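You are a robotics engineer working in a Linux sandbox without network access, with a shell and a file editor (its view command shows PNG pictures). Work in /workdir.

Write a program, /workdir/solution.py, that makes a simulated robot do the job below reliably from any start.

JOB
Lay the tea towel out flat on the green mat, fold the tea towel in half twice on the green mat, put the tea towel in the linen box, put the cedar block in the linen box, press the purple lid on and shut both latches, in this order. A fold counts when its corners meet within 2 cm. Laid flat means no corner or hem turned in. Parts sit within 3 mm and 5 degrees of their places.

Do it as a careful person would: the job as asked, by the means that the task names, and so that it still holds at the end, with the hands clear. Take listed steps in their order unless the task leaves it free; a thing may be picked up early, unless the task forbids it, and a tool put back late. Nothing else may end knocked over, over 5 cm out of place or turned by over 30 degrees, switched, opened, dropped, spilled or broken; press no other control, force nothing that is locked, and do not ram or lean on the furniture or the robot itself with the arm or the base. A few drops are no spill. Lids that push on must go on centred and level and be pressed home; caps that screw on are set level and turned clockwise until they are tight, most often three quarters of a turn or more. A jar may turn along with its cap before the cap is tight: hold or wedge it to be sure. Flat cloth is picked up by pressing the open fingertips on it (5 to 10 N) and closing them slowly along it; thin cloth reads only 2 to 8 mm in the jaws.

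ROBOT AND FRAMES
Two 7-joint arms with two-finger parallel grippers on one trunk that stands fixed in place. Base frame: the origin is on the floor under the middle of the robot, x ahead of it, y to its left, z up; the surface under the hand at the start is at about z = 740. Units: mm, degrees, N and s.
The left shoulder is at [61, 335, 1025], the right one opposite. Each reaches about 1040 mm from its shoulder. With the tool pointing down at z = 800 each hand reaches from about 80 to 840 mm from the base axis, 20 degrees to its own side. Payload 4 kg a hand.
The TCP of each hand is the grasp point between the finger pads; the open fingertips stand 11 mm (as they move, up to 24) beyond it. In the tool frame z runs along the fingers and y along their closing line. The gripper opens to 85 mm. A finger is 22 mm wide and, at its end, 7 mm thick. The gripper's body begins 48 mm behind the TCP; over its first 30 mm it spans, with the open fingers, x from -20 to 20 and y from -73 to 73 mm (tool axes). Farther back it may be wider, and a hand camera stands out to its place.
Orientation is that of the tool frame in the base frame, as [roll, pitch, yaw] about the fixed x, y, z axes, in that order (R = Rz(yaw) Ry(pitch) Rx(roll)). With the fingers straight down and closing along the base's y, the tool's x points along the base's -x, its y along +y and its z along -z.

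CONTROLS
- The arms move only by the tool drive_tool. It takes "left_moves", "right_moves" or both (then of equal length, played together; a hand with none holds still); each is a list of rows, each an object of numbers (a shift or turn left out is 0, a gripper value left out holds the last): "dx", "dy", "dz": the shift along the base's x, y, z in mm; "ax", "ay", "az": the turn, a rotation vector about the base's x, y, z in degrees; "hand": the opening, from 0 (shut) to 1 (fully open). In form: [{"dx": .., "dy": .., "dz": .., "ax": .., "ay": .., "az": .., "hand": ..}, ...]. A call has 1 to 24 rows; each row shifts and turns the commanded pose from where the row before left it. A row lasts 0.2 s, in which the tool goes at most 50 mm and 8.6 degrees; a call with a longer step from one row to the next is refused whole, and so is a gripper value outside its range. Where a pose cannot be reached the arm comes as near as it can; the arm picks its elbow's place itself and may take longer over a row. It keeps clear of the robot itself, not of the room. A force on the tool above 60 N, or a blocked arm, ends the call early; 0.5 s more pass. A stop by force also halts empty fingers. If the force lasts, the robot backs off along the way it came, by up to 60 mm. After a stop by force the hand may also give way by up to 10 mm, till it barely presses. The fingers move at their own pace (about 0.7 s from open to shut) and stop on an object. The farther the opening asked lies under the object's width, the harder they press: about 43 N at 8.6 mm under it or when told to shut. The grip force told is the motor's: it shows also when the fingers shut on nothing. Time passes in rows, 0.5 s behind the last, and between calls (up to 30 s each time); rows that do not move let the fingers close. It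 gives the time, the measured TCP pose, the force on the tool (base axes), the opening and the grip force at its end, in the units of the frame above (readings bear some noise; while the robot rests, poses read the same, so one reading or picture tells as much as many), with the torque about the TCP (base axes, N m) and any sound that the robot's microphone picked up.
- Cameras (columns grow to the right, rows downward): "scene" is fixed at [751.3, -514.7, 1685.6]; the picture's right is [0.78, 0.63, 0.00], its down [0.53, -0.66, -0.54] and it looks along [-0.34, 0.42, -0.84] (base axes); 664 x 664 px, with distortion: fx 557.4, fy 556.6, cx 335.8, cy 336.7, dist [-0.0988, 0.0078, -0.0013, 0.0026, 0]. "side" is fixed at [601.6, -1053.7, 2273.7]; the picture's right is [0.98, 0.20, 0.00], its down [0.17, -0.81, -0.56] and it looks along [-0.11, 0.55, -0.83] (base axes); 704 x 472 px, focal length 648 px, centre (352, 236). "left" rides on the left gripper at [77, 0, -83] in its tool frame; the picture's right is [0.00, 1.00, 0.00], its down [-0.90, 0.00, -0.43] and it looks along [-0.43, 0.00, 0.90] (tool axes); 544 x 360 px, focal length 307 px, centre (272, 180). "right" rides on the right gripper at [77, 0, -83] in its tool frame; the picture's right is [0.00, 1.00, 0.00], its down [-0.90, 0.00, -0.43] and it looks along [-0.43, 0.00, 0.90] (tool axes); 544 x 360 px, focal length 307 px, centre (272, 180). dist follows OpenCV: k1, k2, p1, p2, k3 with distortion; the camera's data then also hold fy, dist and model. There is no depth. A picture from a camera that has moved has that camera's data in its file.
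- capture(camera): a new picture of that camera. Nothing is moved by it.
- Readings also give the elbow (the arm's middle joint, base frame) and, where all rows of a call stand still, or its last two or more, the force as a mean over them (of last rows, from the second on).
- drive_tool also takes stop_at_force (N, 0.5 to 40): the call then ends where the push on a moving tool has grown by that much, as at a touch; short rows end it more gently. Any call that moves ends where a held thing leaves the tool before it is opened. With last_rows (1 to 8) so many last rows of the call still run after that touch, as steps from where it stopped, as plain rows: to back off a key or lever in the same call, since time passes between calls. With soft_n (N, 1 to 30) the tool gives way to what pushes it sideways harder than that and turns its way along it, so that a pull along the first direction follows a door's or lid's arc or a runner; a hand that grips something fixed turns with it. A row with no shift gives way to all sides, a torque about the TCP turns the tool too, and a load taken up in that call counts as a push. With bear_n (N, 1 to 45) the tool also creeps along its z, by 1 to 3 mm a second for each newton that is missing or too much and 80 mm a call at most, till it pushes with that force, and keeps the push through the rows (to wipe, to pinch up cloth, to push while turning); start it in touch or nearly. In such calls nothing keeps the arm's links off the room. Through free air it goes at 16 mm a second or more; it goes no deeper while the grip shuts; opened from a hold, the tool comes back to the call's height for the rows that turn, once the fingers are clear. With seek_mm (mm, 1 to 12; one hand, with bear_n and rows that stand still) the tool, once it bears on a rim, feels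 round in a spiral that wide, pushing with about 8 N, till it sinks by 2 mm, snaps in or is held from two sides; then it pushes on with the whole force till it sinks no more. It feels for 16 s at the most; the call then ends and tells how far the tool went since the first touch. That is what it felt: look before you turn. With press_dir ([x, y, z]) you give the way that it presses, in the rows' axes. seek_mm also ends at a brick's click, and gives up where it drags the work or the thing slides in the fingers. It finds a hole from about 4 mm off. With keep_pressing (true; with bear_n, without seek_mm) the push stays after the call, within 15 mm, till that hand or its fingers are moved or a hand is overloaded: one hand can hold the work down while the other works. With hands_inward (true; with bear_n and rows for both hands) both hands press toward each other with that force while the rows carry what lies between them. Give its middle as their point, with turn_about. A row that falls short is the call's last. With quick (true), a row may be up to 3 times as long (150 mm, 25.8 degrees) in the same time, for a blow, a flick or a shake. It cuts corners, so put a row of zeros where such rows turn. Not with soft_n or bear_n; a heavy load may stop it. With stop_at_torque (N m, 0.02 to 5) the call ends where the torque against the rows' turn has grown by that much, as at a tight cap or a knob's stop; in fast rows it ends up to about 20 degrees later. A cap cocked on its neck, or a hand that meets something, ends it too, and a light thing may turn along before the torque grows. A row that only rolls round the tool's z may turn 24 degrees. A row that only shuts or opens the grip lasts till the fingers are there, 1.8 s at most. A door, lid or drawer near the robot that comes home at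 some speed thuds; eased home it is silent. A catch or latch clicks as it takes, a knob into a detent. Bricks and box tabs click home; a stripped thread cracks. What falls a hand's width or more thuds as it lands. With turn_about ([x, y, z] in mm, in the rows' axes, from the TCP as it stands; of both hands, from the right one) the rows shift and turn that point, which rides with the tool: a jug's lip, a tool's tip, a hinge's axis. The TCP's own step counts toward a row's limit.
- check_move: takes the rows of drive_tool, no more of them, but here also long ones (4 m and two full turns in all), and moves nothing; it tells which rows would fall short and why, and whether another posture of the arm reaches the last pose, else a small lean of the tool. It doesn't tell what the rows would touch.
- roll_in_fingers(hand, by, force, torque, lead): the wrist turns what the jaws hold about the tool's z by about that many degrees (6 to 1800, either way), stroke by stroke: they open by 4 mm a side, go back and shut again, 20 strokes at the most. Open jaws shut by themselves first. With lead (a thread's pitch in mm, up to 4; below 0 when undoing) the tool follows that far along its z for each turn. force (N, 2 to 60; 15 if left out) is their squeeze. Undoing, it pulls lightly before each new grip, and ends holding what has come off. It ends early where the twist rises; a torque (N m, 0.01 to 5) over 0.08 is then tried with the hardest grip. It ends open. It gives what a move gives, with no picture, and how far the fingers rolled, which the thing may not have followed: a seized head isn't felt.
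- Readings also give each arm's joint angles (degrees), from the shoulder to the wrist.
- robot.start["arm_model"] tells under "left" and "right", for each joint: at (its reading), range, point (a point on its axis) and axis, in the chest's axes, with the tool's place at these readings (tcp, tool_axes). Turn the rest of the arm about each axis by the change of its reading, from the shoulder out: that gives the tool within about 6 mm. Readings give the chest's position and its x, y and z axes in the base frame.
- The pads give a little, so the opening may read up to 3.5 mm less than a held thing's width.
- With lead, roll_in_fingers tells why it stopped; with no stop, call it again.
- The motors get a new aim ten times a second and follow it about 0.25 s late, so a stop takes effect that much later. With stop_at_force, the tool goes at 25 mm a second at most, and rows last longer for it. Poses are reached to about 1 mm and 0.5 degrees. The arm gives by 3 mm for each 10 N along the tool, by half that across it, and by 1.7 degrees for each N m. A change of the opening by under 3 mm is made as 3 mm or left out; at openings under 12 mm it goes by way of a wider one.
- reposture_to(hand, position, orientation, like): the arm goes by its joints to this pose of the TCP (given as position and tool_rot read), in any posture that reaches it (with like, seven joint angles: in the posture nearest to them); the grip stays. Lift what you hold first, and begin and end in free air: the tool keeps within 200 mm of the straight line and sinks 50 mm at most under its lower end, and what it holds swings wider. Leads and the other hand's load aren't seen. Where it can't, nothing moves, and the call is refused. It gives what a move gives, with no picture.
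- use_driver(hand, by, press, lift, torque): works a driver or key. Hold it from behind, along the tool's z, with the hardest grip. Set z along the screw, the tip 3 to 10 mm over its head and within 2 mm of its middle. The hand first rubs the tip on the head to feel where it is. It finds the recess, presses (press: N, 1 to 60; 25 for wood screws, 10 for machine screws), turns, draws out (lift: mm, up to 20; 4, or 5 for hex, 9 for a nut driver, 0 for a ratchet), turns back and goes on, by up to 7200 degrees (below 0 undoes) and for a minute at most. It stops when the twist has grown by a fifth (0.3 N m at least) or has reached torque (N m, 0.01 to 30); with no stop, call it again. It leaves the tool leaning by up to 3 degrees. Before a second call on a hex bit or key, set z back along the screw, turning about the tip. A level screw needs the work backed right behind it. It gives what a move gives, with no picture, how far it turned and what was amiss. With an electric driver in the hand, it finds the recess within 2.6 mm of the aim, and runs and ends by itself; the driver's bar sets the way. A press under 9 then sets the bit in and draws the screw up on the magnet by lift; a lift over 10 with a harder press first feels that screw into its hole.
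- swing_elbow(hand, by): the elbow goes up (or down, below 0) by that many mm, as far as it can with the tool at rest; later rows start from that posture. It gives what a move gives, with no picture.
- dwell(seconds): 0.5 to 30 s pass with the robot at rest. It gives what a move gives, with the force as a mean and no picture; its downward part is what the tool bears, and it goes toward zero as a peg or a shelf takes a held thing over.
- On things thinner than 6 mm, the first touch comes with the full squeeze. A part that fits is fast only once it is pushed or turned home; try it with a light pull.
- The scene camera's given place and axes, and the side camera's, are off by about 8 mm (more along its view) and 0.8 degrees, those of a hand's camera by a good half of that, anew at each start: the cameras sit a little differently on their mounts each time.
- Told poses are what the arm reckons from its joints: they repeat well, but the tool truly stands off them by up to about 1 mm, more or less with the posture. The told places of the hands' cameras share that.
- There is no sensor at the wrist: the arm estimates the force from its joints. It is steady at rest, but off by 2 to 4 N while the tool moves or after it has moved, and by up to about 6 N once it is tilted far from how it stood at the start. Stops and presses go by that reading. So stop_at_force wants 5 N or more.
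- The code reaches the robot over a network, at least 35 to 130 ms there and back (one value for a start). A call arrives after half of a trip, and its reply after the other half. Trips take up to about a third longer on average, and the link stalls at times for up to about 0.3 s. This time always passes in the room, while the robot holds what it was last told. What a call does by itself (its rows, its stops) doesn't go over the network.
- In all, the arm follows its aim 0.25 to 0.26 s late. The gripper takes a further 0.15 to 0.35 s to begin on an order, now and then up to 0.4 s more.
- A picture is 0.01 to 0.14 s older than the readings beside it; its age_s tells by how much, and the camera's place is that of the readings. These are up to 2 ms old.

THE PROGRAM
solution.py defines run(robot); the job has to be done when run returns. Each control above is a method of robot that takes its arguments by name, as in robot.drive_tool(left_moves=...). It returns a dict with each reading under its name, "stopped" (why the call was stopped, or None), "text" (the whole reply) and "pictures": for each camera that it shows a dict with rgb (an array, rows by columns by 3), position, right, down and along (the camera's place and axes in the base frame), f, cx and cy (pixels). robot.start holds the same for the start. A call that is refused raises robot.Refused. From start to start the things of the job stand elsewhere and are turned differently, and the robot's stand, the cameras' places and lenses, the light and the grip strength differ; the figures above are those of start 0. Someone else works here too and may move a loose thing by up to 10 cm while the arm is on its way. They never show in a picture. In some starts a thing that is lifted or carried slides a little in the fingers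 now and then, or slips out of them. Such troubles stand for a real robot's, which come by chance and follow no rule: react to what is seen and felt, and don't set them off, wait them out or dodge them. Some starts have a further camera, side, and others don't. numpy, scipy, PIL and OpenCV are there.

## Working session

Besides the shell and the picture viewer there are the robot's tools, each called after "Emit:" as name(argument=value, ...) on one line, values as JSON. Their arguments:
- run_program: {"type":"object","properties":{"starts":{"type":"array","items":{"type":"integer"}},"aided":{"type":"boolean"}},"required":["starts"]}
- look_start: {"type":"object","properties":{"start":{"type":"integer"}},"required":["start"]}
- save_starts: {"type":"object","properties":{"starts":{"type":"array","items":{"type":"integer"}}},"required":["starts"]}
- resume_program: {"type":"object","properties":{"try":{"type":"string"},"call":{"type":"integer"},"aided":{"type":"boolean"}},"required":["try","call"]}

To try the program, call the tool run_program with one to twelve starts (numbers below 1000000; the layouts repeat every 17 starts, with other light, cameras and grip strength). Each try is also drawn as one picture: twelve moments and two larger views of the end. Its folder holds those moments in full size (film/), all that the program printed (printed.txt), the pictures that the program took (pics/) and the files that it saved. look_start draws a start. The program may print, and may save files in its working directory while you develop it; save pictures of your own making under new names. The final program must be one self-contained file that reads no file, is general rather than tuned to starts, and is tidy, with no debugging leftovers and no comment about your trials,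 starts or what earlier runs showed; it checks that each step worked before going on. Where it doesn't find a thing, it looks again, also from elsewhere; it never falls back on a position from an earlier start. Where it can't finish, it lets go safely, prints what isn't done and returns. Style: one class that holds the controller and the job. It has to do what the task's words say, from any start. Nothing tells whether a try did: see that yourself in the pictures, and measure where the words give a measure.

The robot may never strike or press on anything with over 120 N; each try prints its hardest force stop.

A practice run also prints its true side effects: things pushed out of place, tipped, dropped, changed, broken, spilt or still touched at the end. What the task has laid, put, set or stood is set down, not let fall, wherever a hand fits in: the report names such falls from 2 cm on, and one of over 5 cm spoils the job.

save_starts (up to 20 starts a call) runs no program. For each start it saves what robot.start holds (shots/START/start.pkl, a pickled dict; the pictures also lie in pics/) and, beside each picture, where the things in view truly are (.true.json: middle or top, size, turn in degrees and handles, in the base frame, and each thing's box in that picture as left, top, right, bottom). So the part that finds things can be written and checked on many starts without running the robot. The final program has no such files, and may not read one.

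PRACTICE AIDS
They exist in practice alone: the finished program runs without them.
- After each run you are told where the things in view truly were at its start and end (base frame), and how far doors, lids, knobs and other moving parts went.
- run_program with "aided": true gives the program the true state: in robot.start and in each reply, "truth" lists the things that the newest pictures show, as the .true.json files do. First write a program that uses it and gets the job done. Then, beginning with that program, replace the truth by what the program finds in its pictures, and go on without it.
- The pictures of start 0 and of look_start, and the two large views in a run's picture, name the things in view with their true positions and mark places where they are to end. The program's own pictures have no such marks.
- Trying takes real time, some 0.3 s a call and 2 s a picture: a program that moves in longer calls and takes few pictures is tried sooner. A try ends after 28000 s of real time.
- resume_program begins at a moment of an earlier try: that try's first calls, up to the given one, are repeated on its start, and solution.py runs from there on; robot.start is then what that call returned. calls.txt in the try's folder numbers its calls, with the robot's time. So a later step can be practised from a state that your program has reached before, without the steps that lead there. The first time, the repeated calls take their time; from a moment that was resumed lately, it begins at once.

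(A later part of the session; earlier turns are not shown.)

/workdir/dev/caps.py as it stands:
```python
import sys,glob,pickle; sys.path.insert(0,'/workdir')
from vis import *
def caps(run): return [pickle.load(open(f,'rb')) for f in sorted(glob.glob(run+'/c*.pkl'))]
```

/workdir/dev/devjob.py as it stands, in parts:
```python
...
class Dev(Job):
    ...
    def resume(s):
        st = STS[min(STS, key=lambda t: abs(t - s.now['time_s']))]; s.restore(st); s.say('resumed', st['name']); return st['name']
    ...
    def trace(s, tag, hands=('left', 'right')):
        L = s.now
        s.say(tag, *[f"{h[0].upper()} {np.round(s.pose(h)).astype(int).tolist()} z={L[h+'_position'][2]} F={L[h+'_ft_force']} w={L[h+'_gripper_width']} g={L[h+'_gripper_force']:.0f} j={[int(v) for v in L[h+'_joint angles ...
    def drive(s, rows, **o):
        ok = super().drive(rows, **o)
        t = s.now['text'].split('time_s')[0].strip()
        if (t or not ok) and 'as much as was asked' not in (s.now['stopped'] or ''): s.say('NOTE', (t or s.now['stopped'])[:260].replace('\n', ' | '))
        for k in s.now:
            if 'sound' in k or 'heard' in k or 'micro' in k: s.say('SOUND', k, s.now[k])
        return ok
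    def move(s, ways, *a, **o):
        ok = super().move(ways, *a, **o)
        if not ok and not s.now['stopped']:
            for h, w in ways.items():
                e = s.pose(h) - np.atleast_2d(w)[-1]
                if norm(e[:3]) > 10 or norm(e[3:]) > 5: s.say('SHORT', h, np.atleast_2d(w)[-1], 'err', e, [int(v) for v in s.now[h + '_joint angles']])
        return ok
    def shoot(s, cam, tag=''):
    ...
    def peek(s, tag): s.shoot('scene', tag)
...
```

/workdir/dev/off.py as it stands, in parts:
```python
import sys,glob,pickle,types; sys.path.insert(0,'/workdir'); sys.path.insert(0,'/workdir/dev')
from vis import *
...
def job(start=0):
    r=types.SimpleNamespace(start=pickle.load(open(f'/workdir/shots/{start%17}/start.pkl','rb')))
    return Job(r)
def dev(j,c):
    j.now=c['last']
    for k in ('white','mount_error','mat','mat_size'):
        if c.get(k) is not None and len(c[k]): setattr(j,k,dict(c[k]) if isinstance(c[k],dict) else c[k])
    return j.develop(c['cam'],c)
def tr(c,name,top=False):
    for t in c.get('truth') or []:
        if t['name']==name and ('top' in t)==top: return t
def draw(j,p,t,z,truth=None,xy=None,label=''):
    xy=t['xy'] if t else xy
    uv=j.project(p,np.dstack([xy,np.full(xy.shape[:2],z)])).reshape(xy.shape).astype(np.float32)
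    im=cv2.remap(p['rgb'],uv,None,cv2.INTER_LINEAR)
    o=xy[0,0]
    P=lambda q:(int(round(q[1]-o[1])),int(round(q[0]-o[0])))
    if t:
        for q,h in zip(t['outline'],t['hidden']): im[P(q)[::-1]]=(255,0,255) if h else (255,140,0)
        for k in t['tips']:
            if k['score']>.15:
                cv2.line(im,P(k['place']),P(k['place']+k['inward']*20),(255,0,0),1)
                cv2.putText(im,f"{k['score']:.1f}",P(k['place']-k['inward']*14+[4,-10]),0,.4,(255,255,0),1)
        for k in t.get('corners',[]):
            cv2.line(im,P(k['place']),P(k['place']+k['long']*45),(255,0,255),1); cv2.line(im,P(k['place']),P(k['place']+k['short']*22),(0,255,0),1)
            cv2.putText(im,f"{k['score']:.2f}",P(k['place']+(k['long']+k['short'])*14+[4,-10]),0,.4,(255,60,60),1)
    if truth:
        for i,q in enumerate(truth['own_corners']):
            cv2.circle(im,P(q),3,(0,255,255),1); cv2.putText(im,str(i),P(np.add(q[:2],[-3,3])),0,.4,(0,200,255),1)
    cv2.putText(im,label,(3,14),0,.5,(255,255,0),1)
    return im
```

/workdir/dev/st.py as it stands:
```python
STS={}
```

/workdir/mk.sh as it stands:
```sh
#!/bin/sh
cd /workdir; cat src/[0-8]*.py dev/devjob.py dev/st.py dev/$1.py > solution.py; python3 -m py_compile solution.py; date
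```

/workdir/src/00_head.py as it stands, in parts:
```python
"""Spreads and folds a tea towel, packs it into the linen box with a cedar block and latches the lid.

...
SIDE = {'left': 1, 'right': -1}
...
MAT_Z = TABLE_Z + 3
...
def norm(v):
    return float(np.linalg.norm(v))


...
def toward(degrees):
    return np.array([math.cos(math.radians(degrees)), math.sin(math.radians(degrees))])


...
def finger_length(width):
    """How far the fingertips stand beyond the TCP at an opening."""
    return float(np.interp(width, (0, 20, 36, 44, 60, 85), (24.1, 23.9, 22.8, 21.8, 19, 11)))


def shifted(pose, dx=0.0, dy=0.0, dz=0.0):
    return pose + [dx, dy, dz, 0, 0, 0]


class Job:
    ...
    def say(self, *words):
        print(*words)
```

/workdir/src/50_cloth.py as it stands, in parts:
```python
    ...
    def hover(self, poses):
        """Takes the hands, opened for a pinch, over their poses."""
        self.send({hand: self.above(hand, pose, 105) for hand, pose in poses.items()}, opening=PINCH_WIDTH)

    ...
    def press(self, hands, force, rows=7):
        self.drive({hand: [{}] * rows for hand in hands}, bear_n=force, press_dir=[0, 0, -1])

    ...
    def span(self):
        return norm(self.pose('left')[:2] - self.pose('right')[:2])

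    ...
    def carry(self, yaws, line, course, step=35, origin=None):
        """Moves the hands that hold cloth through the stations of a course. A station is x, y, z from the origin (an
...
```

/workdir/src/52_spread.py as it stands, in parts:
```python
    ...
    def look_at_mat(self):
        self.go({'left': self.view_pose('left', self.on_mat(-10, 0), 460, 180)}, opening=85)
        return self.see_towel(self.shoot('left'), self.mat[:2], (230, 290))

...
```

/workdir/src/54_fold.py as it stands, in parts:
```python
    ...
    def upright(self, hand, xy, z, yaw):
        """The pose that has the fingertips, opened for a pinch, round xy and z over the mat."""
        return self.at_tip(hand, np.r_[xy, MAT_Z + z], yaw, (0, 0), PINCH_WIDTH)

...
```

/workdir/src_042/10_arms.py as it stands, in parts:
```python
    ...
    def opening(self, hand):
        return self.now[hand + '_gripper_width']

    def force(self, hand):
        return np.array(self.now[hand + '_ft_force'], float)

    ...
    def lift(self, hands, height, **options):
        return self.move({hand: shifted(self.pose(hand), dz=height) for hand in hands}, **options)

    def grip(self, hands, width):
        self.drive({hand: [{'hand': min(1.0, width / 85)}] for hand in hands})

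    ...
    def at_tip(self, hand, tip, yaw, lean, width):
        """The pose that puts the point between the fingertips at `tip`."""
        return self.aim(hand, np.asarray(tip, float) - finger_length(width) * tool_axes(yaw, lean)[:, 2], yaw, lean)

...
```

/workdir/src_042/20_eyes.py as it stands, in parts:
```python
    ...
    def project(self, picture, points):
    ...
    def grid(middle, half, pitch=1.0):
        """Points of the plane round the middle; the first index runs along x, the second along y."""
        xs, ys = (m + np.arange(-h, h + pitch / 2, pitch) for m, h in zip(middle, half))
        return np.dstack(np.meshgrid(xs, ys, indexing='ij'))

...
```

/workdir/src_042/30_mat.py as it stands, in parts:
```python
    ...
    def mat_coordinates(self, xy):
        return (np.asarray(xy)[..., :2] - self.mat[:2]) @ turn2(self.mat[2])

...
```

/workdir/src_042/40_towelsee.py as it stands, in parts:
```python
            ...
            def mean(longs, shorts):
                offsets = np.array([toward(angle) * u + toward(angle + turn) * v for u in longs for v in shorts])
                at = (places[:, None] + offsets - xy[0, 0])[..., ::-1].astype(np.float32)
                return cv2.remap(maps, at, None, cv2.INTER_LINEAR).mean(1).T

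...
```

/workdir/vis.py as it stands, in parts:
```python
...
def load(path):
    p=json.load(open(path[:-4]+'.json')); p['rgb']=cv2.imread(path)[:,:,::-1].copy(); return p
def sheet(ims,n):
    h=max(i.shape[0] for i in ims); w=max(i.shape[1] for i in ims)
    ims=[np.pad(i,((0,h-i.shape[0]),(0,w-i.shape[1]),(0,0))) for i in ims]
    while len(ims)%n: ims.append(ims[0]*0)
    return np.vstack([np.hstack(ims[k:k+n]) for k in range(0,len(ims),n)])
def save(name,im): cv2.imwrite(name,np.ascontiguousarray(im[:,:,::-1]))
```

View /workdir/v/a.png

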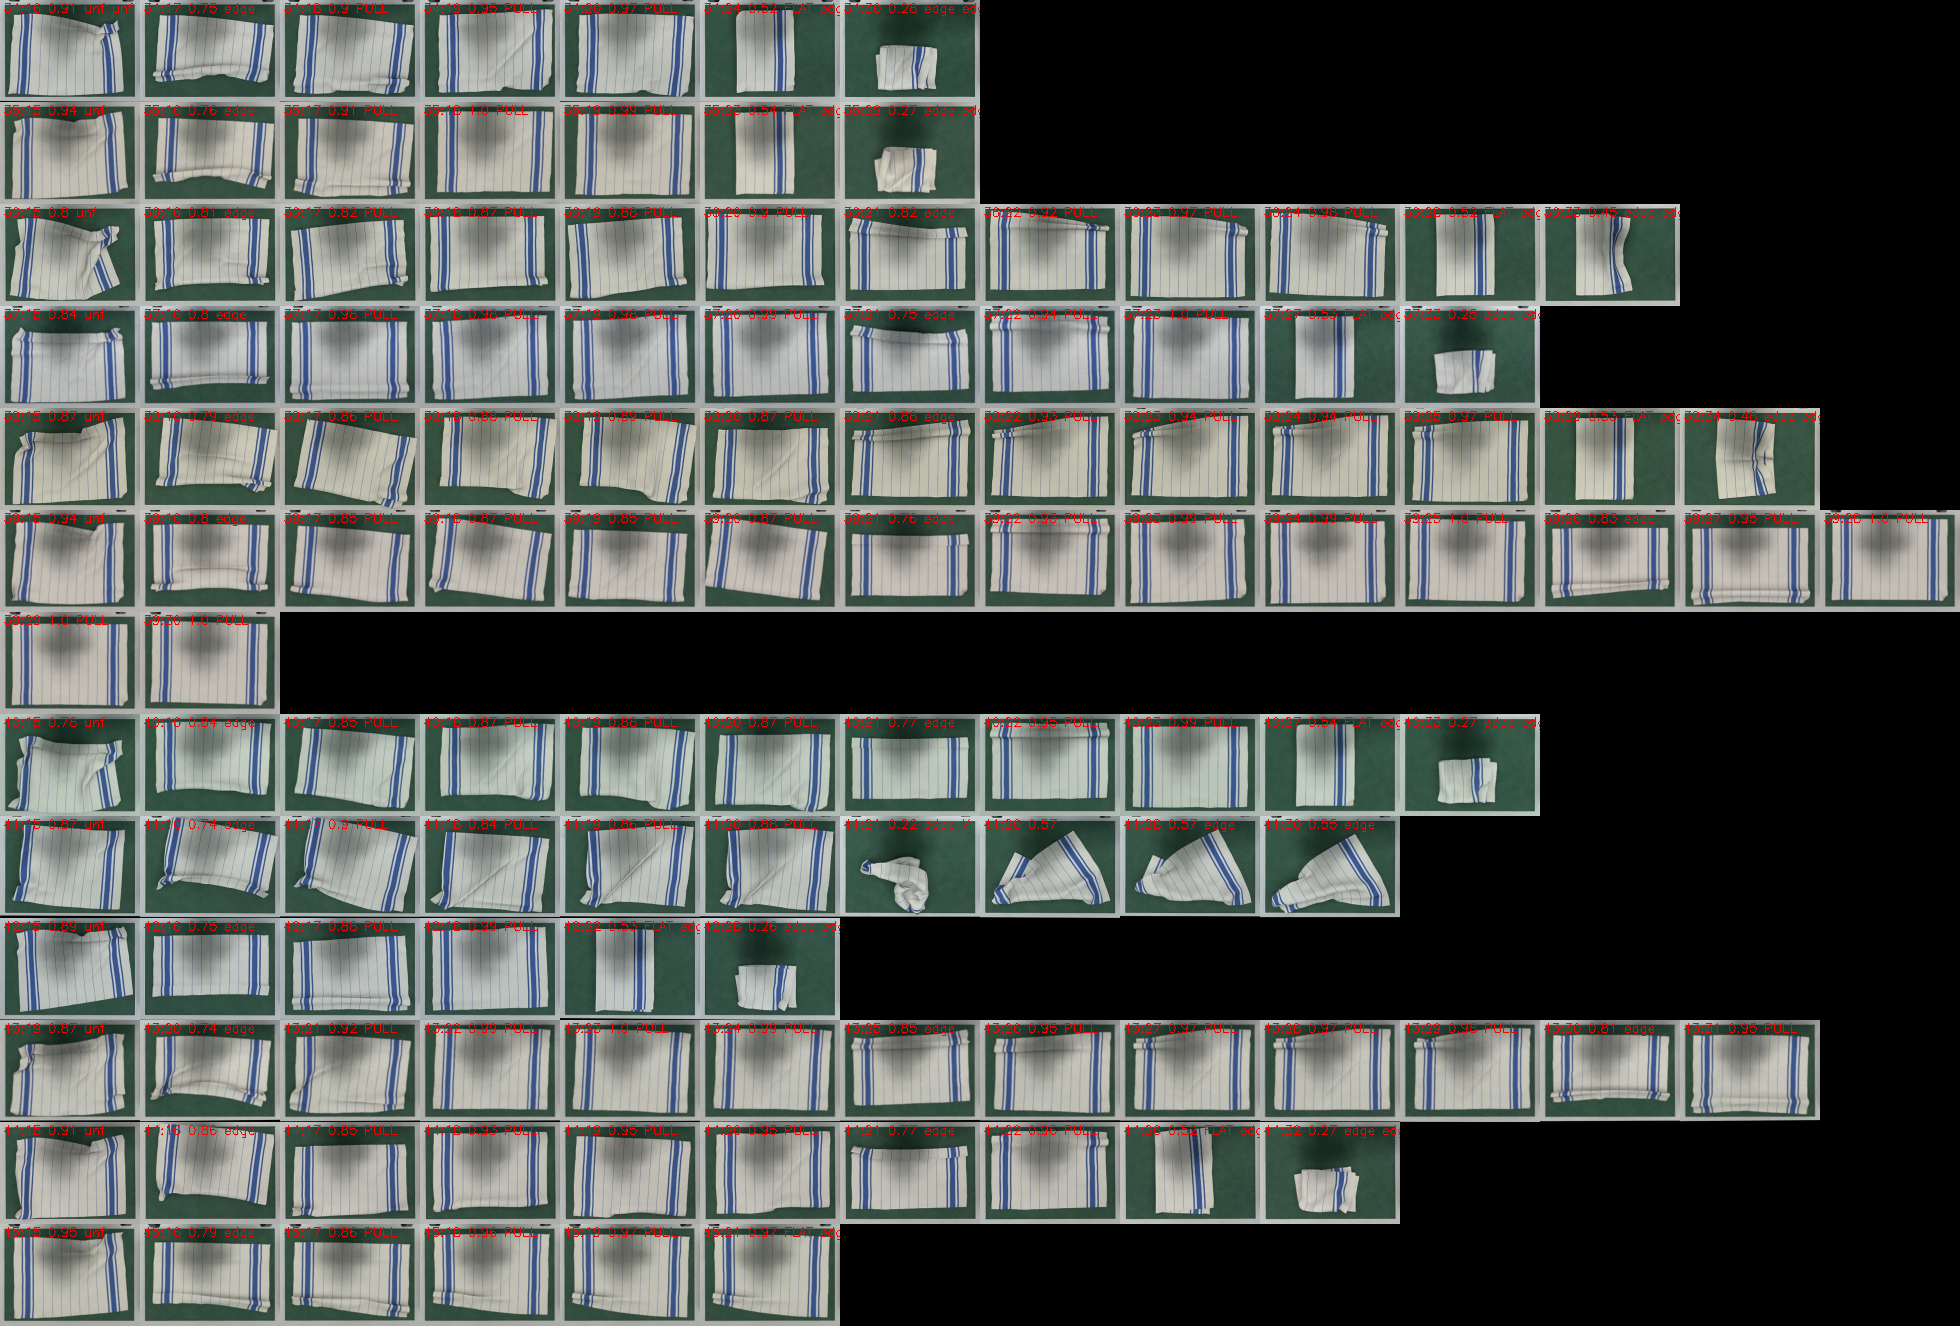

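```bash
cd /workdir && for s in 37 42 36; do echo == $s; sed -n '/STEP FLAT/,$p' runs/043_start$s/log.txt | sed 's/ j=\[[^]]*\]//g' | cut -c1-200 | head -42; done
```

```text
== 37
[356s 1112r] STEP FLAT
[365s 1121r] cap 24 left look_close [[258,181,751],[251,-211,744],[525,-215,744],[530,181,744]] 1.0 751.0
[365s 1122r] edge middle left [528.4, -18.5] [531.9, -18.0]
[365s 1123r] cap 25 right look_close [[258,181,751],[251,-211,744],[525,-215,744],[530,181,744]] 1.0 751.0
[365s 1124r] edge middle right [254.9, -16.0] [254.3, -15.5]
[375s 1150r] pinched L [520,-18,769,179,0,0] z=768.8 F=[-0.9,2.1,5.9] w=2.3 g=23 R [267,-14,769,-181,0,0] z=768.6 F=[-1.2,0.0,3.5] w=2.3 g=23 
[376s 1153r] lifted L [519,-18,780,179,0,0] z=779.7 F=[-1.2,1.0,-1.4] w=2.3 g=22 R [267,-15,781,-181,0,0] z=781.2 F=[-1.2,1.1,-1.6] w=2.3 g=23 
[380s 1170r] taut L [518,130,981,180,-1,0] z=981.1 F=[-2.6,1.8,-0.1] w=2.3 g=22 R [261,129,982,-180,0,0] z=982.0 F=[2.1,1.2,-1.9] w=2.3 g=22 in row 3 (right hand): the force
[380s 1172r] cap 26 scene drape1 [[256,143,776],[256,134,774],[523,127,774],[519,130,774]] 0.1 973.0
[391s 1201r] STEP F1 True
[393s 1204r] cap 27 left look_at_mat [[251,62,747],[253,59,744],[528,57,745],[526,60,748]] 0.5 756.0
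[393s 1204r] RES1 [4.7, 4.7, 275.0, 275.0, 277.1] [391.6, -38.7] 0.0 [288.0, 204.0] 57585.0
[398s 1210r] cap 28 left look_close [[251,62,747],[253,59,744],[528,57,745],[526,60,748]] 0.5 756.0
[398s 1211r] edge middle left [391.6, 63.3] [388.9, 62.8]
[398s 1212r] cap 29 right look_close [[251,62,747],[253,59,744],[528,57,745],[526,60,748]] 0.5 756.0
[398s 1212r] edge middle right [391.6, -140.7] [389.4, -132.7]
[406s 1234r] cap 30 left shoved [[266,59,745],[257,58,744],[527,57,745],[506,55,746]] 0.5 767.0
[413s 1255r] pinched L [392,56,769,90,0,8] z=768.8 F=[2.4,0.9,7.1] w=2.0 g=22 
[414s 1259r] lifted L [390,57,780,90,0,8] z=779.5 F=[-0.1,1.4,0.1] w=2.0 g=24 
[426s 1311r] pinched R [390,-122,769,-270,0,0] z=769.3 F=[0.6,1.5,4.7] w=2.3 g=8 
[427s 1314r] lifted R [389,-122,783,-270,0,0] z=782.8 F=[0.6,2.4,-0.9] w=2.3 g=8 
[430s 1335r] cap 31 scene drape2 [[227,51,785],[232,57,786],[273,72,785],[280,44,781]] 0.1 922.0
[437s 1369r] STEP F2 True
[443s 1376r] cap 32 right look_at [[373,55,751],[368,57,748],[380,68,744],[387,49,744]] 0.2 772.0
[448s 1382r] cap 33 left look_at_mat [[373,55,751],[368,57,748],[380,68,744],[387,49,744]] 0.2 772.0
[448s 1382r] RES2 [6.2, 20.2, 16.8, 16.8, 21.0] [441.0, -35.8] -87.4 [211.6, 150.8] 29714.0
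[455s 1390r] unwind left [-130.7, -35.4, -143.8, 76.8, -20.6, 74.6, 74.4] [31.91251925545828, 25, 0, 100, 0, 70, np.float64(55.48491879385813)]
[465s 1398r] unwound [43.2, 31.9, 19.9, 78.5, -10.8, 71.4, 64.7]
[466s 1399r] cap 34 left look_close [[373,55,751],[368,57,748],[380,68,744],[387,49,744]] 0.2 772.0
[466s 1401r] cap 35 right look_close [[373,55,751],[368,57,748],[380,68,744],[387,49,744]] 0.2 772.0
[470s 1410r] regrasp L [500,61,776,93,0,0] z=776.1 F=[-1.4,1.8,2.2] w=2.0 g=22 R [508,-125,776,-267,0,0] z=776.3 F=[-2.0,1.0,2.8] w=2.0 g=22 
[478s 1442r] cap 36 scene over [[320,-138,844],[331,-130,851],[329,-75,810],[351,-82,807]] 0.1 957.0
[483s 1466r] in L [329,-411,778,180,5,-15] z=778.2 F=[-0.3,1.1,1.0] w=2.0 g=24 R [517,-416,780,-180,0,0] z=780.0 F=[1.6,1.5,0.8] w=1.6 g=23 
[483s 1468r] cap 37 scene in [[311,-341,744],[310,-344,747],[326,-286,752],[347,-285,752]] 0.3 775.0
[487s 1483r] STEP IN True 1
[494s 1491r] cap 38 right look_at [[312,-341,744],[311,-344,747],[327,-286,752],[349,-286,752]] 0.3 775.0
[494s 1491r] RES3 [4.4, 22.0, 66.8, 60.4, 69.5]
== 42
[237s 732r] STEP FLAT
[246s 745r] cap 19 left look_close [[294,171,744],[307,-218,746],[582,-214,746],[568,179,744]] 1.0 751.0
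[246s 746r] edge middle left [577.4, -17.9] [578.4, -16.3]
[246s 747r] cap 20 right look_close [[294,171,744],[307,-218,746],[582,-214,746],[568,179,744]] 1.0 751.0
[246s 747r] edge middle right [303.2, -22.9] [304.1, -20.4]
[264s 802r] pinched L [566,-17,769,181,0,0] z=768.7 F=[2.5,2.2,5.6] w=2.4 g=44 R [316,-20,768,-179,0,0] z=768.5 F=[-2.2,-1.4,6.0] w=2.8 g=5 
[264s 811r] lifted L [565,-17,779,181,0,0] z=778.8 F=[1.3,1.0,-1.5] w=2.4 g=44 R [316,-20,782,-179,0,0] z=782.0 F=[-0.3,-0.5,1.3] w=2.8 g=5 
[269s 831r] taut L [570,130,981,180,0,0] z=981.1 F=[-0.3,-0.1,-0.1] w=2.4 g=44 R [313,130,982,-180,0,0] z=981.6 F=[-0.4,0.0,1.5] w=2.8 g=5 in row 4 (left hand): the force 
[269s 832r] cap 21 scene drape1 [[304,127,778],[306,124,776],[580,126,775],[568,130,775]] 0.0 973.0
[278s 869r] STEP F1 True
[281s 873r] cap 22 left look_at_mat [[304,62,746],[310,62,744],[588,54,744],[577,60,747]] 0.5 758.0
[281s 874r] RES1 [6.3, 12.9, 273.0, 278.1, 284.1] [446.4, -37.0] -0.5 [286.3, 202.0] 56702.0
[289s 882r] unwind right [168.7, -29.1, 125.8, 96.1, 25.2, 68.0, -139.7] [28.160176533035283, 25, 0, 100, 0, 70, np.float64(-118.6259815867462)]
[296s 889r] unwound [29.6, 21.4, 3.1, 94.6, -1.3, 64.3, -116.4]
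[297s 892r] cap 23 left look_close [[304,62,746],[310,62,744],[588,54,744],[577,60,747]] 0.5 758.0
[297s 892r] edge middle left [447.2, 63.9] [445.9, 63.4]
[297s 893r] cap 24 right look_close [[304,62,746],[310,62,744],[588,54,744],[577,60,747]] 0.5 758.0
[297s 893r] edge middle right [445.5, -138.0] [442.9, -131.0]
[306s 918r] cap 25 left shoved [[314,61,746],[310,62,744],[588,54,744],[561,57,747]] 0.5 762.0
[322s 963r] pinched L [447,57,769,89,0,8] z=769.4 F=[0.6,1.3,4.3] w=2.8 g=6 
[323s 967r] lifted L [446,58,782,89,0,8] z=781.9 F=[1.9,0.8,-1.8] w=2.8 g=7 
[334s 1014r] pinched R [444,-120,769,-270,0,0] z=769.3 F=[-0.2,0.6,6.2] w=7.2 g=18 
[335s 1019r] lifted R [442,-121,781,-270,0,0] z=781.2 F=[-1.3,1.8,1.1] w=7.2 g=18 
[339s 1037r] cap 26 scene drape2 [[296,60,796],[298,67,784],[324,67,784],[328,53,794]] 0.1 927.0
[346s 1067r] STEP F2 True
[352s 1074r] cap 27 right look_at [[442,66,750],[429,71,744],[438,58,745],[453,54,744]] 0.3 778.0
[357s 1080r] cap 28 left look_at_mat [[442,66,750],[429,71,744],[438,58,745],[453,54,744]] 0.3 778.0
[357s 1081r] RES2 [15.2, 15.6, 17.3, 15.8, 29.4] [506.7, -34.4] -90.0 [211.0, 159.0] 30635.0
[362s 1085r] unwind left [-139.4, -43.9, -145.7, 60.2, -23.4, 82.2, 78.8] [28.06480278996744, 25, 0, 100, 0, 70, np.float64(61.935197210032555)]
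[371s 1093r] unwound [34.7, 40.7, 15.0, 61.9, -10.0, 78.5, 69.0]
[372s 1094r] cap 29 left look_close [[442,66,750],[429,71,744],[438,58,745],[453,54,744]] 0.3 778.0
[372s 1095r] cap 30 right look_close [[442,66,750],[429,71,744],[438,58,745],[453,54,744]] 0.3 778.0
[376s 1108r] regrasp L [574,60,774,90,0,0] z=774.0 F=[0.8,0.2,0.6] w=0.0 g=32 R [574,-128,775,-270,0,0] z=774.6 F=[-4.4,-0.5,1.6] w=0.0 g=36 
[378s 1113r] STEP IN False 0
[378s 1113r] put down []
[388s 1126r] cap 31 right look_at [[454,51,750],[435,56,749],[440,54,746],[454,53,744]] 0.3 775.0
[388s 1126r] RES3 [19.7, 14.2, 6.3, 6.2, 19.9]
== 36
[400s 1162r] STEP FLAT
[409s 1172r] cap 25 left look_close [[340,224,744],[294,-171,746],[569,-180,744],[583,213,744]] 1.0 762.0
[409s 1172r] edge middle left [574.3, 18.0] [579.6, 14.3]
[409s 1173r] cap 26 right look_close [[340,224,744],[294,-171,746],[569,-180,744],[583,213,744]] 1.0 762.0
[409s 1174r] edge middle right [315.5, 26.2] [306.5, 25.6]
[432s 1235r] pinched L [567,15,769,178,0,0] z=768.6 F=[1.2,1.5,4.8] w=2.7 g=6 R [320,27,768,-182,0,0] z=768.5 F=[-0.5,-0.4,6.5] w=2.7 g=5 
[434s 1239r] lifted L [566,16,780,178,0,0] z=780.0 F=[1.9,0.2,0.4] w=2.7 g=6 R [320,26,781,-182,0,0] z=780.6 F=[-1.0,0.2,0.7] w=2.7 g=4 
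[438s 1254r] taut L [567,180,981,180,0,0] z=981.0 F=[-1.3,1.7,-0.6] w=2.7 g=6 R [313,179,982,-180,0,0] z=982.1 F=[2.1,1.0,-0.3] w=2.7 g=4 in row 3 (left hand): the force 
[438s 1256r] cap 27 scene drape1 [[306,183,775],[304,179,775],[572,186,776],[574,188,775]] 0.1 972.0
[449s 1277r] STEP F1 True
[452s 1280r] cap 28 left look_at_mat [[300,111,746],[301,111,744],[578,108,746],[575,113,747]] 0.5 754.0
[452s 1280r] RES1 [2.2, 5.9, 275.0, 277.0, 278.0] [440.0, 14.1] 0.2 [282.4, 201.8] 56137.0
[457s 1286r] cap 29 left look_close [[300,111,746],[301,111,744],[578,108,746],[575,113,747]] 0.5 754.0
[457s 1286r] edge middle left [439.5, 115.0] [436.8, 114.0]
[457s 1287r] cap 30 right look_close [[300,111,746],[301,111,744],[578,108,746],[575,113,747]] 0.5 754.0
[457s 1287r] edge middle right [440.4, -86.8] [440.6, -82.3]
[466s 1308r] cap 31 left shoved [[314,101,746],[315,100,744],[563,105,745],[559,106,746]] 0.4 774.0
[478s 1318r] pinched L [437,108,768,90,0,8] z=768.1 F=[0.2,0.3,6.1] w=0.0 g=28 
[479s 1319r] lifted L [437,108,781,90,0,8] z=781.3 F=[1.2,-0.2,-0.5] w=0.0 g=28 
[479s 1319r] STEP F2 False
[479s 1319r] put down []
[488s 1329r] cap 32 right look_at [[314,101,746],[315,100,744],[563,105,745],[559,106,746]] 0.4 774.0
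[494s 1334r] cap 33 left look_at_mat [[314,101,746],[315,100,744],[563,105,745],[559,106,746]] 0.4 774.0
[494s 1335r] RES2 [2.4, 4.2, 245.1, 248.1, 249.0] [438.5, 9.7] 0.0 [280.0, 194.0] 48492.0
```

```bash
cd /workdir && cat > dev/t_f.py <<'E'
import sys,re; sys.path.insert(0,'/workdir/dev')
from off import *
# t_f.py RUN starts tags size : captures after STEP FLAT; hand pictures raw, look_at from above (cropped round the towel)
run=sys.argv[1]; starts=[int(v) for v in sys.argv[2].split(',')]; tags=sys.argv[3].split(','); size=int(sys.argv[4]); n=int(sys.argv[5]); ims=[]
after=sys.argv[6] if len(sys.argv)>6 else 'STEP FLAT'
for s in starts:
    r=glob.glob(f'runs/{run}_start{s}')[0]; j=job(s); txt=open(r+'/log.txt').read()
    if after not in txt: continue
    row=[]
    for m in re.finditer(r'cap (\d+) (\w+) (\w+)',txt[txt.index(after):]):
        i=int(m.group(1))
        if m.group(3) not in tags: continue
        c=pickle.load(open(f'{r}/c{i:03d}.pkl','rb')); p=dev(j,c); T=tr(c,'tea towel'); H=size*3//4
        if c['tag'].startswith('look_at') and T:
            mid=np.array(T['centre'][:2]); half=max(110,np.abs(np.array(T['own_corners'])[:,:2]-mid).max(0)@[0,.75]+15,np.abs(np.array(T['own_corners'])[:,0]-mid[0]).max()+15)
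            xy=j.grid(mid,(half,half*4/3),half*2/H); im=draw(j,p,None,747,None,xy).copy()
            for k,q in enumerate(T['own_corners']):
                u=((np.array(q[:2])-xy[0,0])/(half*2/H))[::-1].astype(int); cv2.circle(im,tuple(map(int,u)),2,(255,0,0),-1); cv2.putText(im,str(k),(int(u[0])+3,int(u[1])),0,.35,(255,255,0),1)
        elif c['cam'] in ('scene','side'):
            u,v=project(c,[np.add(T['centre'],[0,0,20]) if T else [j.mat[0],j.mat[1],830]])[0].astype(int); a=np.pad(c['rgb'],((200,200),(200,200),(0,0))); im=a[v+200-81:v+200+81,u+200-108:u+200+108]
        else: im=c['rgb'][:,32:512]
        im=cv2.resize(im,(size,H),interpolation=cv2.INTER_AREA if im.shape[1]>size else cv2.INTER_CUBIC)
        im=np.clip(im*(190/np.percentile(im,92)),0,255).astype(np.uint8); cv2.putText(im,f"{s}:{i} {c['tag']}",(3,14),0,.45,(255,255,0),1); row.append(im)
    if row: ims+=row[:n]+[row[0]*0]*(n-len(row))
save('v/a.png',sheet(ims,n))
E
python3 dev/t_f.py 043 35,36,37,42 look_at_mat,shoved,drape2,drape1,look_at 330 6
```

```text
/workdir/dev/t_f.py:23: RuntimeWarning: divide by zero encountered in scalar divide
  im=np.clip(im*(190/np.percentile(im,92)),0,255).astype(np.uint8); cv2.putText(im,f"{s}:{i} {c['tag']}",(3,14),0,.45,(255,255,0),1); row.append(im)
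/workdir/dev/t_f.py:23: RuntimeWarning: invalid value encountered in multiply
  im=np.clip(im*(190/np.percentile(im,92)),0,255).astype(np.uint8); cv2.putText(im,f"{s}:{i} {c['tag']}",(3,14),0,.45,(255,255,0),1); row.append(im)
/workdir/dev/t_f.py:23: RuntimeWarning: invalid value encountered in cast
  im=np.clip(im*(190/np.percentile(im,92)),0,255).astype(np.uint8); cv2.putText(im,f"{s}:{i} {c['tag']}",(3,14),0,.45,(255,255,0),1); row.append(im)
```

View /workdir/v/a.png

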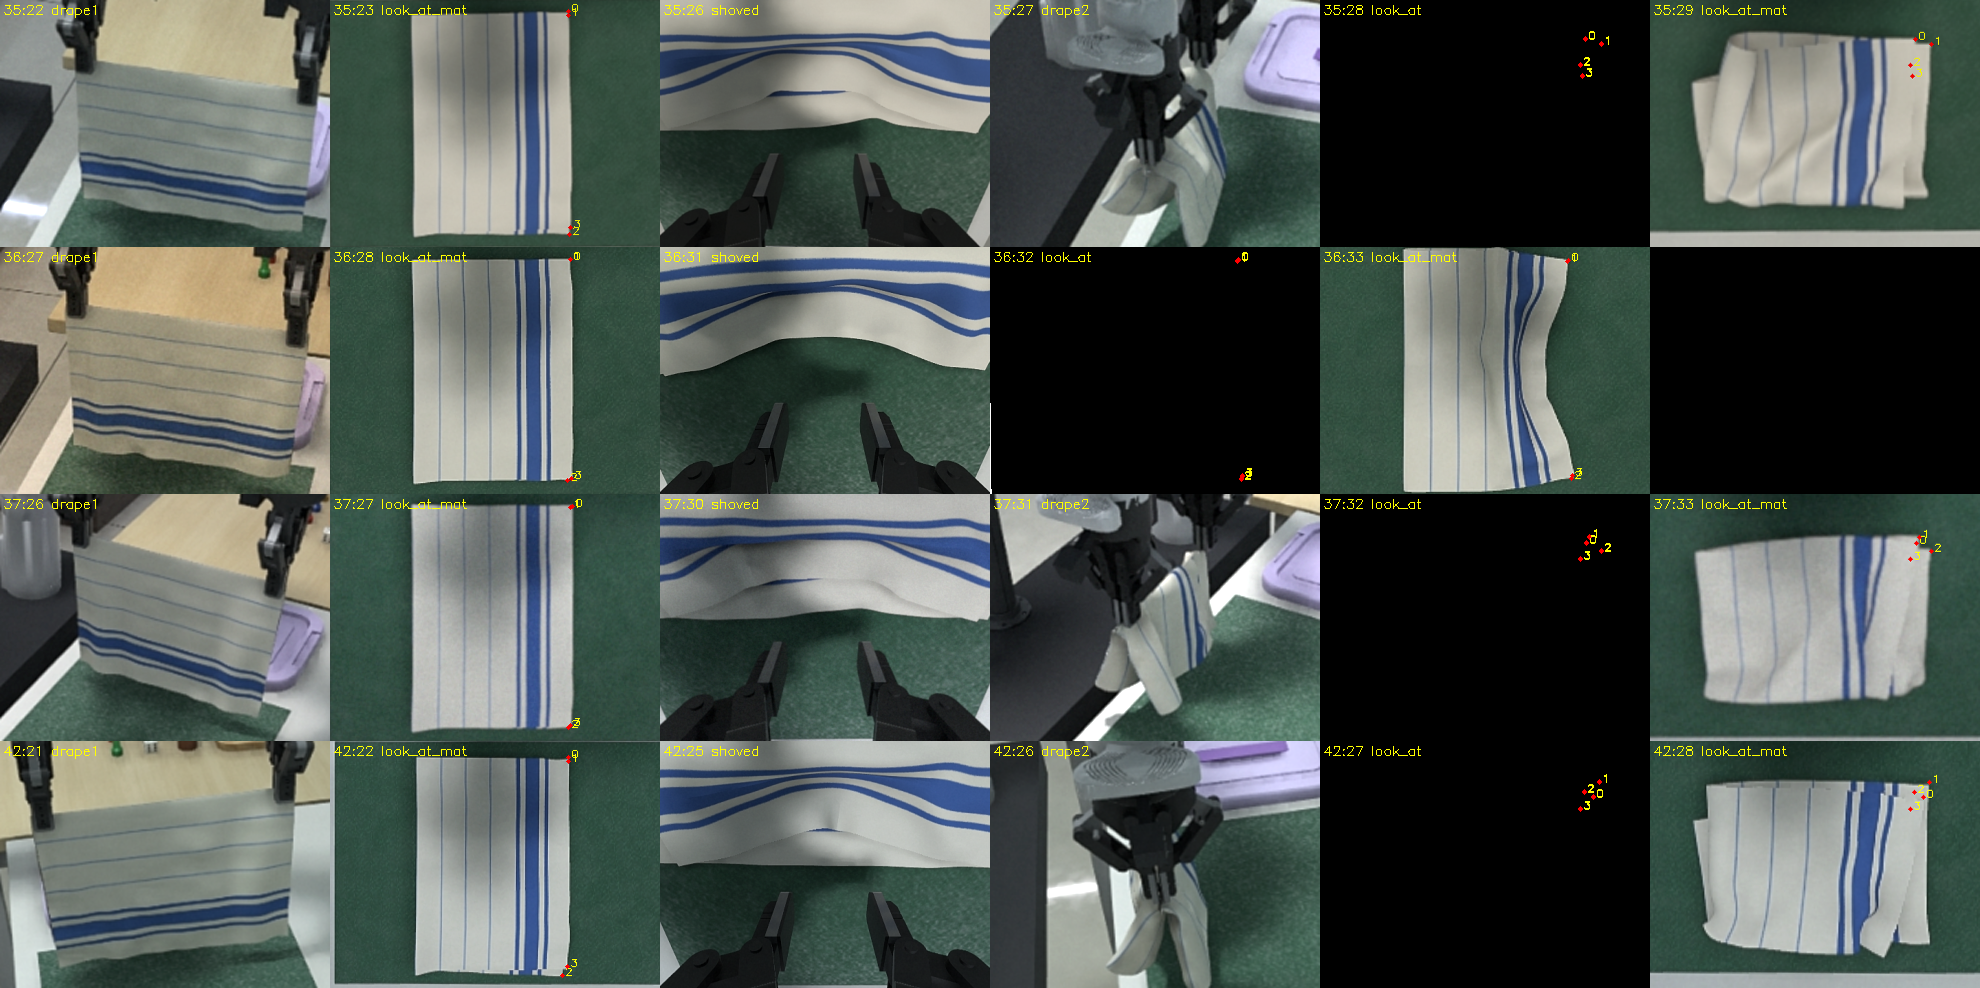

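```bash
cd /workdir && cat dev/mkst.py; python3 dev/mkst.py 043_start35:23; grep -h "pinched" runs/043_start{34,35,40,44}/log.txt | grep -E "R \[[0-9-]+,[0-9-]+,[0-9]+,-2[67][0-9]" | grep -v "L \[" | cut -c1-100
cat > dev/e46.py <<'E'
def C(s): return np.array(s.truth['tea towel']['own_corners'])[:, :2]
def trial(s, xy, F, lean, W, h='left'):
    pose = s.at_tip(h, np.r_[xy, MAT_Z + 3 + 0.19 * abs(lean)], 90, (0, lean), W)
    s.move({h: [shifted(s.pose(h), dz=15), shifted(pose, dz=25), shifted(pose, dz=4)]}, opening=W, step=25)
    s.press([h], F, 6); z0 = s.pose(h)[2] - pose[2]
    widths = [*np.arange(W, 12, -6), 0]
    rows = [{'dx': 0.3 * (-1) ** k, 'dz': finger_length(b) - finger_length(a), 'hand': float(b / 85)} for k, (a, b) in enumerate(zip(widths, widths[1:]))]
    s.drive({h: rows + [{}] * 3}); s.drive({h: [{'hand': 0}]})
    w1, f1, g1 = s.opening(h), s.force(h)[2], s.now[h + '_gripper_force']
    s.lift([h], 25, step=8); s.shoot('scene', 'trial')
    s.say('TRIAL', F, lean, W, 'z', z0, 'w', w1, s.opening(h), 'F', f1, 'g', g1, C(s)[:, 0])
    s.move({h: shifted(pose, dz=3)}, step=12); s.press([h], 6, 3)
    s.drive({h: [{'dx': 0.3 * (-1) ** k, 'dz': finger_length(b) - finger_length(a), 'hand': float(b / 85)} for k, (a, b) in enumerate(zip((0, 14, 24, 34, 44), (14, 24, 34, 44, W + 6)))] + [{}] * 2})
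def run(robot):
    s = Dev(robot); s.resume()
    try:
        s.shoot('scene'); c = C(s); y = c[:, 1].min(); x = c[:, 0].mean(); s.say('C', c)
        s.hover({'left': s.upright('left', [x, y], 2, 90)})
        for F, lean, W, dx, dy in ((16, 0, 44, 0, 13), (30, 0, 44, 40, 13), (10, 20, 44, -40, 6), (22, 20, 44, 0, 50), (22, -20, 44, 60, 80), (14, 0, 70, -40, 90), (42, 0, 44, 20, 120)):
            trial(s, [x + dx, y - dy], F, lean, W)
        s.lift(['left'], 60); s.look_at_mat()
    except Exception:
        import traceback; s.say(traceback.format_exc()[-600:])
E
./mk.sh e46
```

```text
import sys; sys.path.insert(0,'/workdir/dev')
from off import *
# usage: mkst.py 040_start30:17 ...  -> dev/st.py (calibration by time) and the call numbers
out={}
for a in sys.argv[1:]:
    r,n=a.split(':'); c=pickle.load(open(f'runs/{r}/c{int(n):03d}.pkl','rb'))
    calls=[l for l in open(f'runs/{r}/calls.txt') if 'capture' in l]
    f=lambda v:np.round(v,3).tolist()
    out[float(c['last']['time_s'])]=dict(white={k:f(v) for k,v in c['white'].items()},mount_error={k:f(v) for k,v in c['mount_error'].items()},mat=f(c['mat']),mat_size=f(c['mat_size']),name=a)
    print(a,c['last']['time_s'],calls[int(n)-1][:60].strip())
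open('dev/st.py','w').write('STS='+repr(out)+'\n')
043_start35:23 291.1 136 291.1 s capture
[364s 1040r] pinched R [391,-118,768,-270,0,0] z=768.5 F=[0.5,0.3,6.1] w=6.8 g=17 j=[37,37,6,117,-9,
[322s 1006r] pinched R [441,-70,769,-269,0,0] z=769.1 F=[0.1,2.0,5.9] w=6.4 g=20 j=[46,42,18,104,-20
[475s 1414r] pinched R [390,-120,769,-270,0,0] z=769.3 F=[0.8,2.7,6.0] w=2.0 g=15 j=[39,36,10,117,-1
[454s 1358r] pinched R [387,-126,770,-269,0,0] z=769.9 F=[1.1,0.1,2.6] w=7.6 g=12 j=[29,36,-3,118,4,
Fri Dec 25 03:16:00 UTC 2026
```

Emit:
resume_program(try="043_start35", call=136, aided=true)

```text
start 35: the program ran to its end; ended at 441 s after 68 calls; force stops 0; side effects: none; picture: runs/044_start35/film.png
truly, at the start (base frame, mm): tea towel middle [680.0, -32.0, 763.0], its own corners [[689.0, 81.0, 742.0], [627.0, -49.0, 741.0], [682.0, -138.0, 741.0], [767.0, 14.0, 742.0]], 20% lying open; green mat top [440.0, 30.0, 743.0], turned -90.0 degrees; linen box top [475.0, -318.0, 744.0], turned -180.0 degrees; cedar block middle [641.0, 254.0, 749.0], turned -107.0 degrees; linen box lid middle [440.0, 388.0, 749.0], turned -180.0 degrees; linen box middle [475.0, -318.0, 775.0], turned -180.0 degrees; linen box right latch middle [312.0, -318.0, 784.0], turned to 118.0 degrees (shut 0.0, open 120.0); linen box left latch middle [639.0, -318.0, 784.0], turned to 118.0 degrees (shut 0.0, open 120.0); tennis ball middle [700.0, -206.0, 778.0], turned 95.0 degrees; ball dish middle [700.0, -206.0, 755.0], turned -85.0 degrees
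truly, at the end (base frame, mm): tea towel middle [447.0, 28.0, 749.0], its own corners [[357.0, 135.0, 744.0], [322.0, 116.0, 744.0], [563.0, 117.0, 744.0], [533.0, 120.0, 744.0]], 44% lying open; green mat top [440.0, 30.0, 743.0], turned -90.0 degrees; linen box top [475.0, -318.0, 744.0], turned -180.0 degrees; cedar block middle [641.0, 254.0, 749.0], turned -107.0 degrees; linen box lid middle [440.0, 388.0, 749.0], turned -180.0 degrees; linen box right latch middle [312.0, -318.0, 784.0], turned to 118.0 degrees (shut 0.0, open 120.0); linen box middle [475.0, -318.0, 775.0], turned -180.0 degrees
truly, parts that move: linen box right latch turns from 0 (shut) to 120 (open) degrees: 118 at the start, 118 to 118 on the way, 118 at the end; linen box left latch turns from 0 (shut) to 120 (open) degrees: 118 at the start, 118 to 118 on the way, 118 at the end
```

```bash
cd /workdir; grep -E "TRIAL| C |NOTE|Error" runs/044*/log.txt | cut -c1-200
```

```text
[291s 1r] C [[299.0, 110.0], [304.0, 110.0], [581.0, 111.0], [572.0, 113.0]]
[309s 47r] TRIAL 16 0 44 z -1.0 w 3.2 2.8 F 15.2 g 7.9 [323.0, 309.0, 581.0, 552.0]
[324s 98r] TRIAL 30 0 44 z -1.9 w 2.4 2.4 F 28.9 g 42.8 [330.0, 309.0, 581.0, 555.0]
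[344s 162r] TRIAL 10 20 44 z -1.2 w 4.0 3.6 F 8.3 g 8.1 [361.0, 314.0, 581.0, 563.0]
[364s 250r] TRIAL 22 20 44 z -1.9 w 4.0 2.0 F 21.0 g 8.7 [349.0, 312.0, 581.0, 561.0]
[390s 344r] TRIAL 22 -20 44 z -2.1 w 5.2 2.8 F 22.9 g 6.6 [381.0, 323.0, 558.0, 523.0]
[410s 425r] TRIAL 14 0 70 z -1.1 w 3.6 3.2 F 14.9 g 15.4 [353.0, 323.0, 563.0, 531.0]
[431s 494r] TRIAL 42 0 44 z -1.5 w 6.4 3.2 F 43.9 g 16.0 [358.0, 322.0, 563.0, 532.0]
```

```bash
cd /workdir
cat > dev/lib10.py <<'E'
def C(s): return np.array(s.truth['tea towel']['own_corners'])[:, :2]
def spread_of(s):
    c = C(s); d = np.linalg.norm(c[:, None] - c, axis=2)
    return np.r_[d[0, 1], d[3, 2], d[0, 3], d[1, 2], d.max()]
def sweep_way(s, h, edge, inward, yaw, width=46, step=2.0, gap=5):
    way = []
    for w in [*np.arange(width, 12, -6), 0]:
        tilt = math.degrees(math.asin(step / (max(w, 14) + 7)))
        way.append((s.at_tip(h, np.r_[edge + inward * (width - gap - max(w, 6) / 2), MAT_Z + 3 + step / 2], yaw, inward * tilt, w), w))
    return way
def sweep(s, ways, force=7):
    s.move({h: shifted(w[0][0], dz=6) for h, w in ways.items()}, opening={h: w[0][1] for h, w in ways.items()}, step=25)
    s.press(ways, force, 5); s.trace('down')
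    s.drive({h: [dict(s.row(a, b), hand=float(w / 85)) for (a, _), (b, w) in zip(way, way[1:])] + [{}] * 2 for h, way in ways.items()})
    s.drive({h: [{'hand': 0}] for h in ways}); s.trace('swept')
E
cat > dev/e47_.py <<'E'
def run(robot):
    s = Dev(robot); s.resume()
    try:
        s.shoot('scene'); c = C(s); y = c[:, 1].mean(); x = c[2:, 0].mean(); s.say('C', c)
        inward = toward(180)
        ways = {'left': sweep_way(s, 'left', np.array([x, y - 12]), inward, 90), 'right': sweep_way(s, 'right', np.array([x, y - 197 + 35]), inward, 90)}
        s.hover({h: w[0][0] for h, w in ways.items()})
        sweep(s, ways); s.shoot('left', 'swept'); s.shoot('right', 'swept')
        yaws = dict(left=90, right=-270); line = (0, s.span()); x0, y0 = s.mat_coordinates((s.pose('left') + s.pose('right')) / 2)
        xf = s.mat_coordinates(c.mean(0))[0]
        s.carry(yaws, line, [(xf + a, y0, z) for a, z in ((95, 25), (60, 65), (0, 80))], step=15); s.peek('mid'); s.trace('mid')
        s.carry(yaws, line, [(xf + a, y0, z) for a, z in ((-55, 60), (-85, 28), (-95, 12))], step=12); s.peek('end'); s.trace('end'); s.shoot('left', 'end'); s.shoot('right', 'end')
        s.grip(SIDE, 60); s.shoot('left', 'open'); s.shoot('right', 'open')
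        s.lift(SIDE, 80, step=20); s.shoot('left', 'up'); s.shoot('right', 'up')
        s.look_at_mat(); s.say('RES2', spread_of(s))
    except Exception:
        import traceback; s.say(traceback.format_exc()[-600:])
E
cat dev/lib10.py dev/e47_.py > dev/e47.py; ./mk.sh e47
```

```text
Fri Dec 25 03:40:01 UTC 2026
```

Emit:
resume_program(try="043_start35", call=136, aided=true)

```text
start 35: the program ran to its end; ended at 315 s after 22 calls; force stops 0; side effects: none; picture: runs/045_start35/film.png
truly, at the start (base frame, mm): tea towel middle [680.0, -32.0, 763.0], its own corners [[689.0, 81.0, 742.0], [627.0, -49.0, 741.0], [682.0, -138.0, 741.0], [767.0, 14.0, 742.0]], 20% lying open; green mat top [440.0, 30.0, 743.0], turned -90.0 degrees; linen box top [475.0, -318.0, 744.0], turned -180.0 degrees; cedar block middle [641.0, 254.0, 749.0], turned -107.0 degrees; linen box lid middle [440.0, 388.0, 749.0], turned -180.0 degrees; linen box middle [475.0, -318.0, 775.0], turned -180.0 degrees; linen box right latch middle [312.0, -318.0, 784.0], turned to 118.0 degrees (shut 0.0, open 120.0); linen box left latch middle [639.0, -318.0, 784.0], turned to 118.0 degrees (shut 0.0, open 120.0); tennis ball middle [700.0, -206.0, 778.0], turned 95.0 degrees; ball dish middle [700.0, -206.0, 755.0], turned -85.0 degrees
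truly, at the end (base frame, mm): tea towel middle [369.0, 17.0, 747.0], its own corners [[300.0, 109.0, 746.0], [304.0, 110.0, 744.0], [313.0, 109.0, 761.0], [302.0, 111.0, 752.0]], 27% lying open; green mat top [440.0, 30.0, 743.0], turned -90.0 degrees; linen box top [475.0, -318.0, 744.0], turned -180.0 degrees; cedar block middle [641.0, 254.0, 749.0], turned -107.0 degrees; linen box lid middle [440.0, 388.0, 749.0], turned -180.0 degrees; linen box right latch middle [312.0, -318.0, 784.0], turned to 118.0 degrees (shut 0.0, open 120.0); linen box middle [475.0, -318.0, 775.0], turned -180.0 degrees
truly, parts that move: linen box right latch turns from 0 (shut) to 120 (open) degrees: 118 at the start, 118 to 118 on the way, 118 at the end; linen box left latch turns from 0 (shut) to 120 (open) degrees: 118 at the start, 118 to 118 on the way, 118 at the end
```

```bash
cd /workdir; sed 's/ j=\[[^]]*\]//g' runs/045*/log.txt | cut -c1-190; sed -i 's/if row: ims+=row\[:n\]+\[row\[0\]\*0\]\*(n-len(row))/if row: ims+=row+[row[0]*0]*(-len(row)%n)/' dev/t_f.py; python3 dev/t_f.py 045 35 swept,mid,end,open,up,look_at_mat 380 4 resumed
```

```text
[291s 0r] resumed 043_start35:23
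[291s 1r] cap 1 scene run [[299,110,746],[304,110,744],[581,111,744],[572,113,745]] 0.5 754.0
[291s 1r] C [[299.0, 110.0], [304.0, 110.0], [581.0, 111.0], [572.0, 113.0]]
[299s 14r] down L [560,99,766,90,-2,0] z=765.6 F=[0.2,-0.1,8.7] w=47.6 g=2 R [559,-52,766,-270,-2,0] z=766.2 F=[-1.3,2.0,2.8] w=44.4 g=0 
[302s 30r] swept L [543,98,769,90,-5,0] z=768.6 F=[2.6,0.1,6.3] w=11.2 g=42 R [541,-52,769,-270,-5,0] z=768.7 F=[0.6,1.0,3.4] w=6.8 g=11 
[302s 31r] cap 2 left swept [[301,109,746],[304,110,744],[546,110,744],[548,110,762]] 0.5 765.0
[302s 32r] cap 3 right swept [[301,109,746],[304,110,744],[546,110,744],[548,110,762]] 0.5 765.0
[304s 47r] cap 4 scene mid [[301,109,746],[304,110,744],[444,110,812],[441,111,836]] 0.3 841.0
[304s 47r] mid L [436,99,842,90,-1,0] z=842.2 F=[1.6,-0.1,-1.0] w=11.2 g=42 R [438,-52,847,-270,0,0] z=846.9 F=[0.8,0.6,-1.1] w=6.4 g=10 
[307s 62r] cap 5 scene end [[300,109,746],[304,110,744],[351,110,752],[349,110,773]] 0.3 773.0
[307s 62r] end L [344,98,779,90,0,0] z=778.7 F=[0.5,-1.2,0.8] w=11.2 g=42 R [345,-52,779,-270,0,0] z=778.9 F=[-0.1,0.8,2.3] w=6.8 g=11 
[307s 63r] cap 6 left end [[300,109,746],[304,110,744],[351,110,752],[349,110,773]] 0.3 773.0
[307s 64r] cap 7 right end [[300,109,746],[304,110,744],[351,110,752],[349,110,773]] 0.3 773.0
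[309s 75r] cap 8 left open [[300,109,746],[304,110,744],[320,109,766],[316,110,767]] 0.3 767.0
[309s 76r] cap 9 right open [[300,109,746],[304,110,744],[320,109,766],[316,110,767]] 0.3 767.0
[310s 81r] cap 10 left up [[300,109,746],[304,110,744],[313,109,761],[302,111,752]] 0.3 763.0
[310s 82r] cap 11 right up [[300,109,746],[304,110,744],[313,109,761],[302,111,752]] 0.3 763.0
[315s 87r] cap 12 left look_at_mat [[300,109,746],[304,110,744],[313,109,761],[302,111,752]] 0.3 763.0
[315s 87r] RES2 [4.1, 11.2, 2.8, 9.1, 13.0]
```

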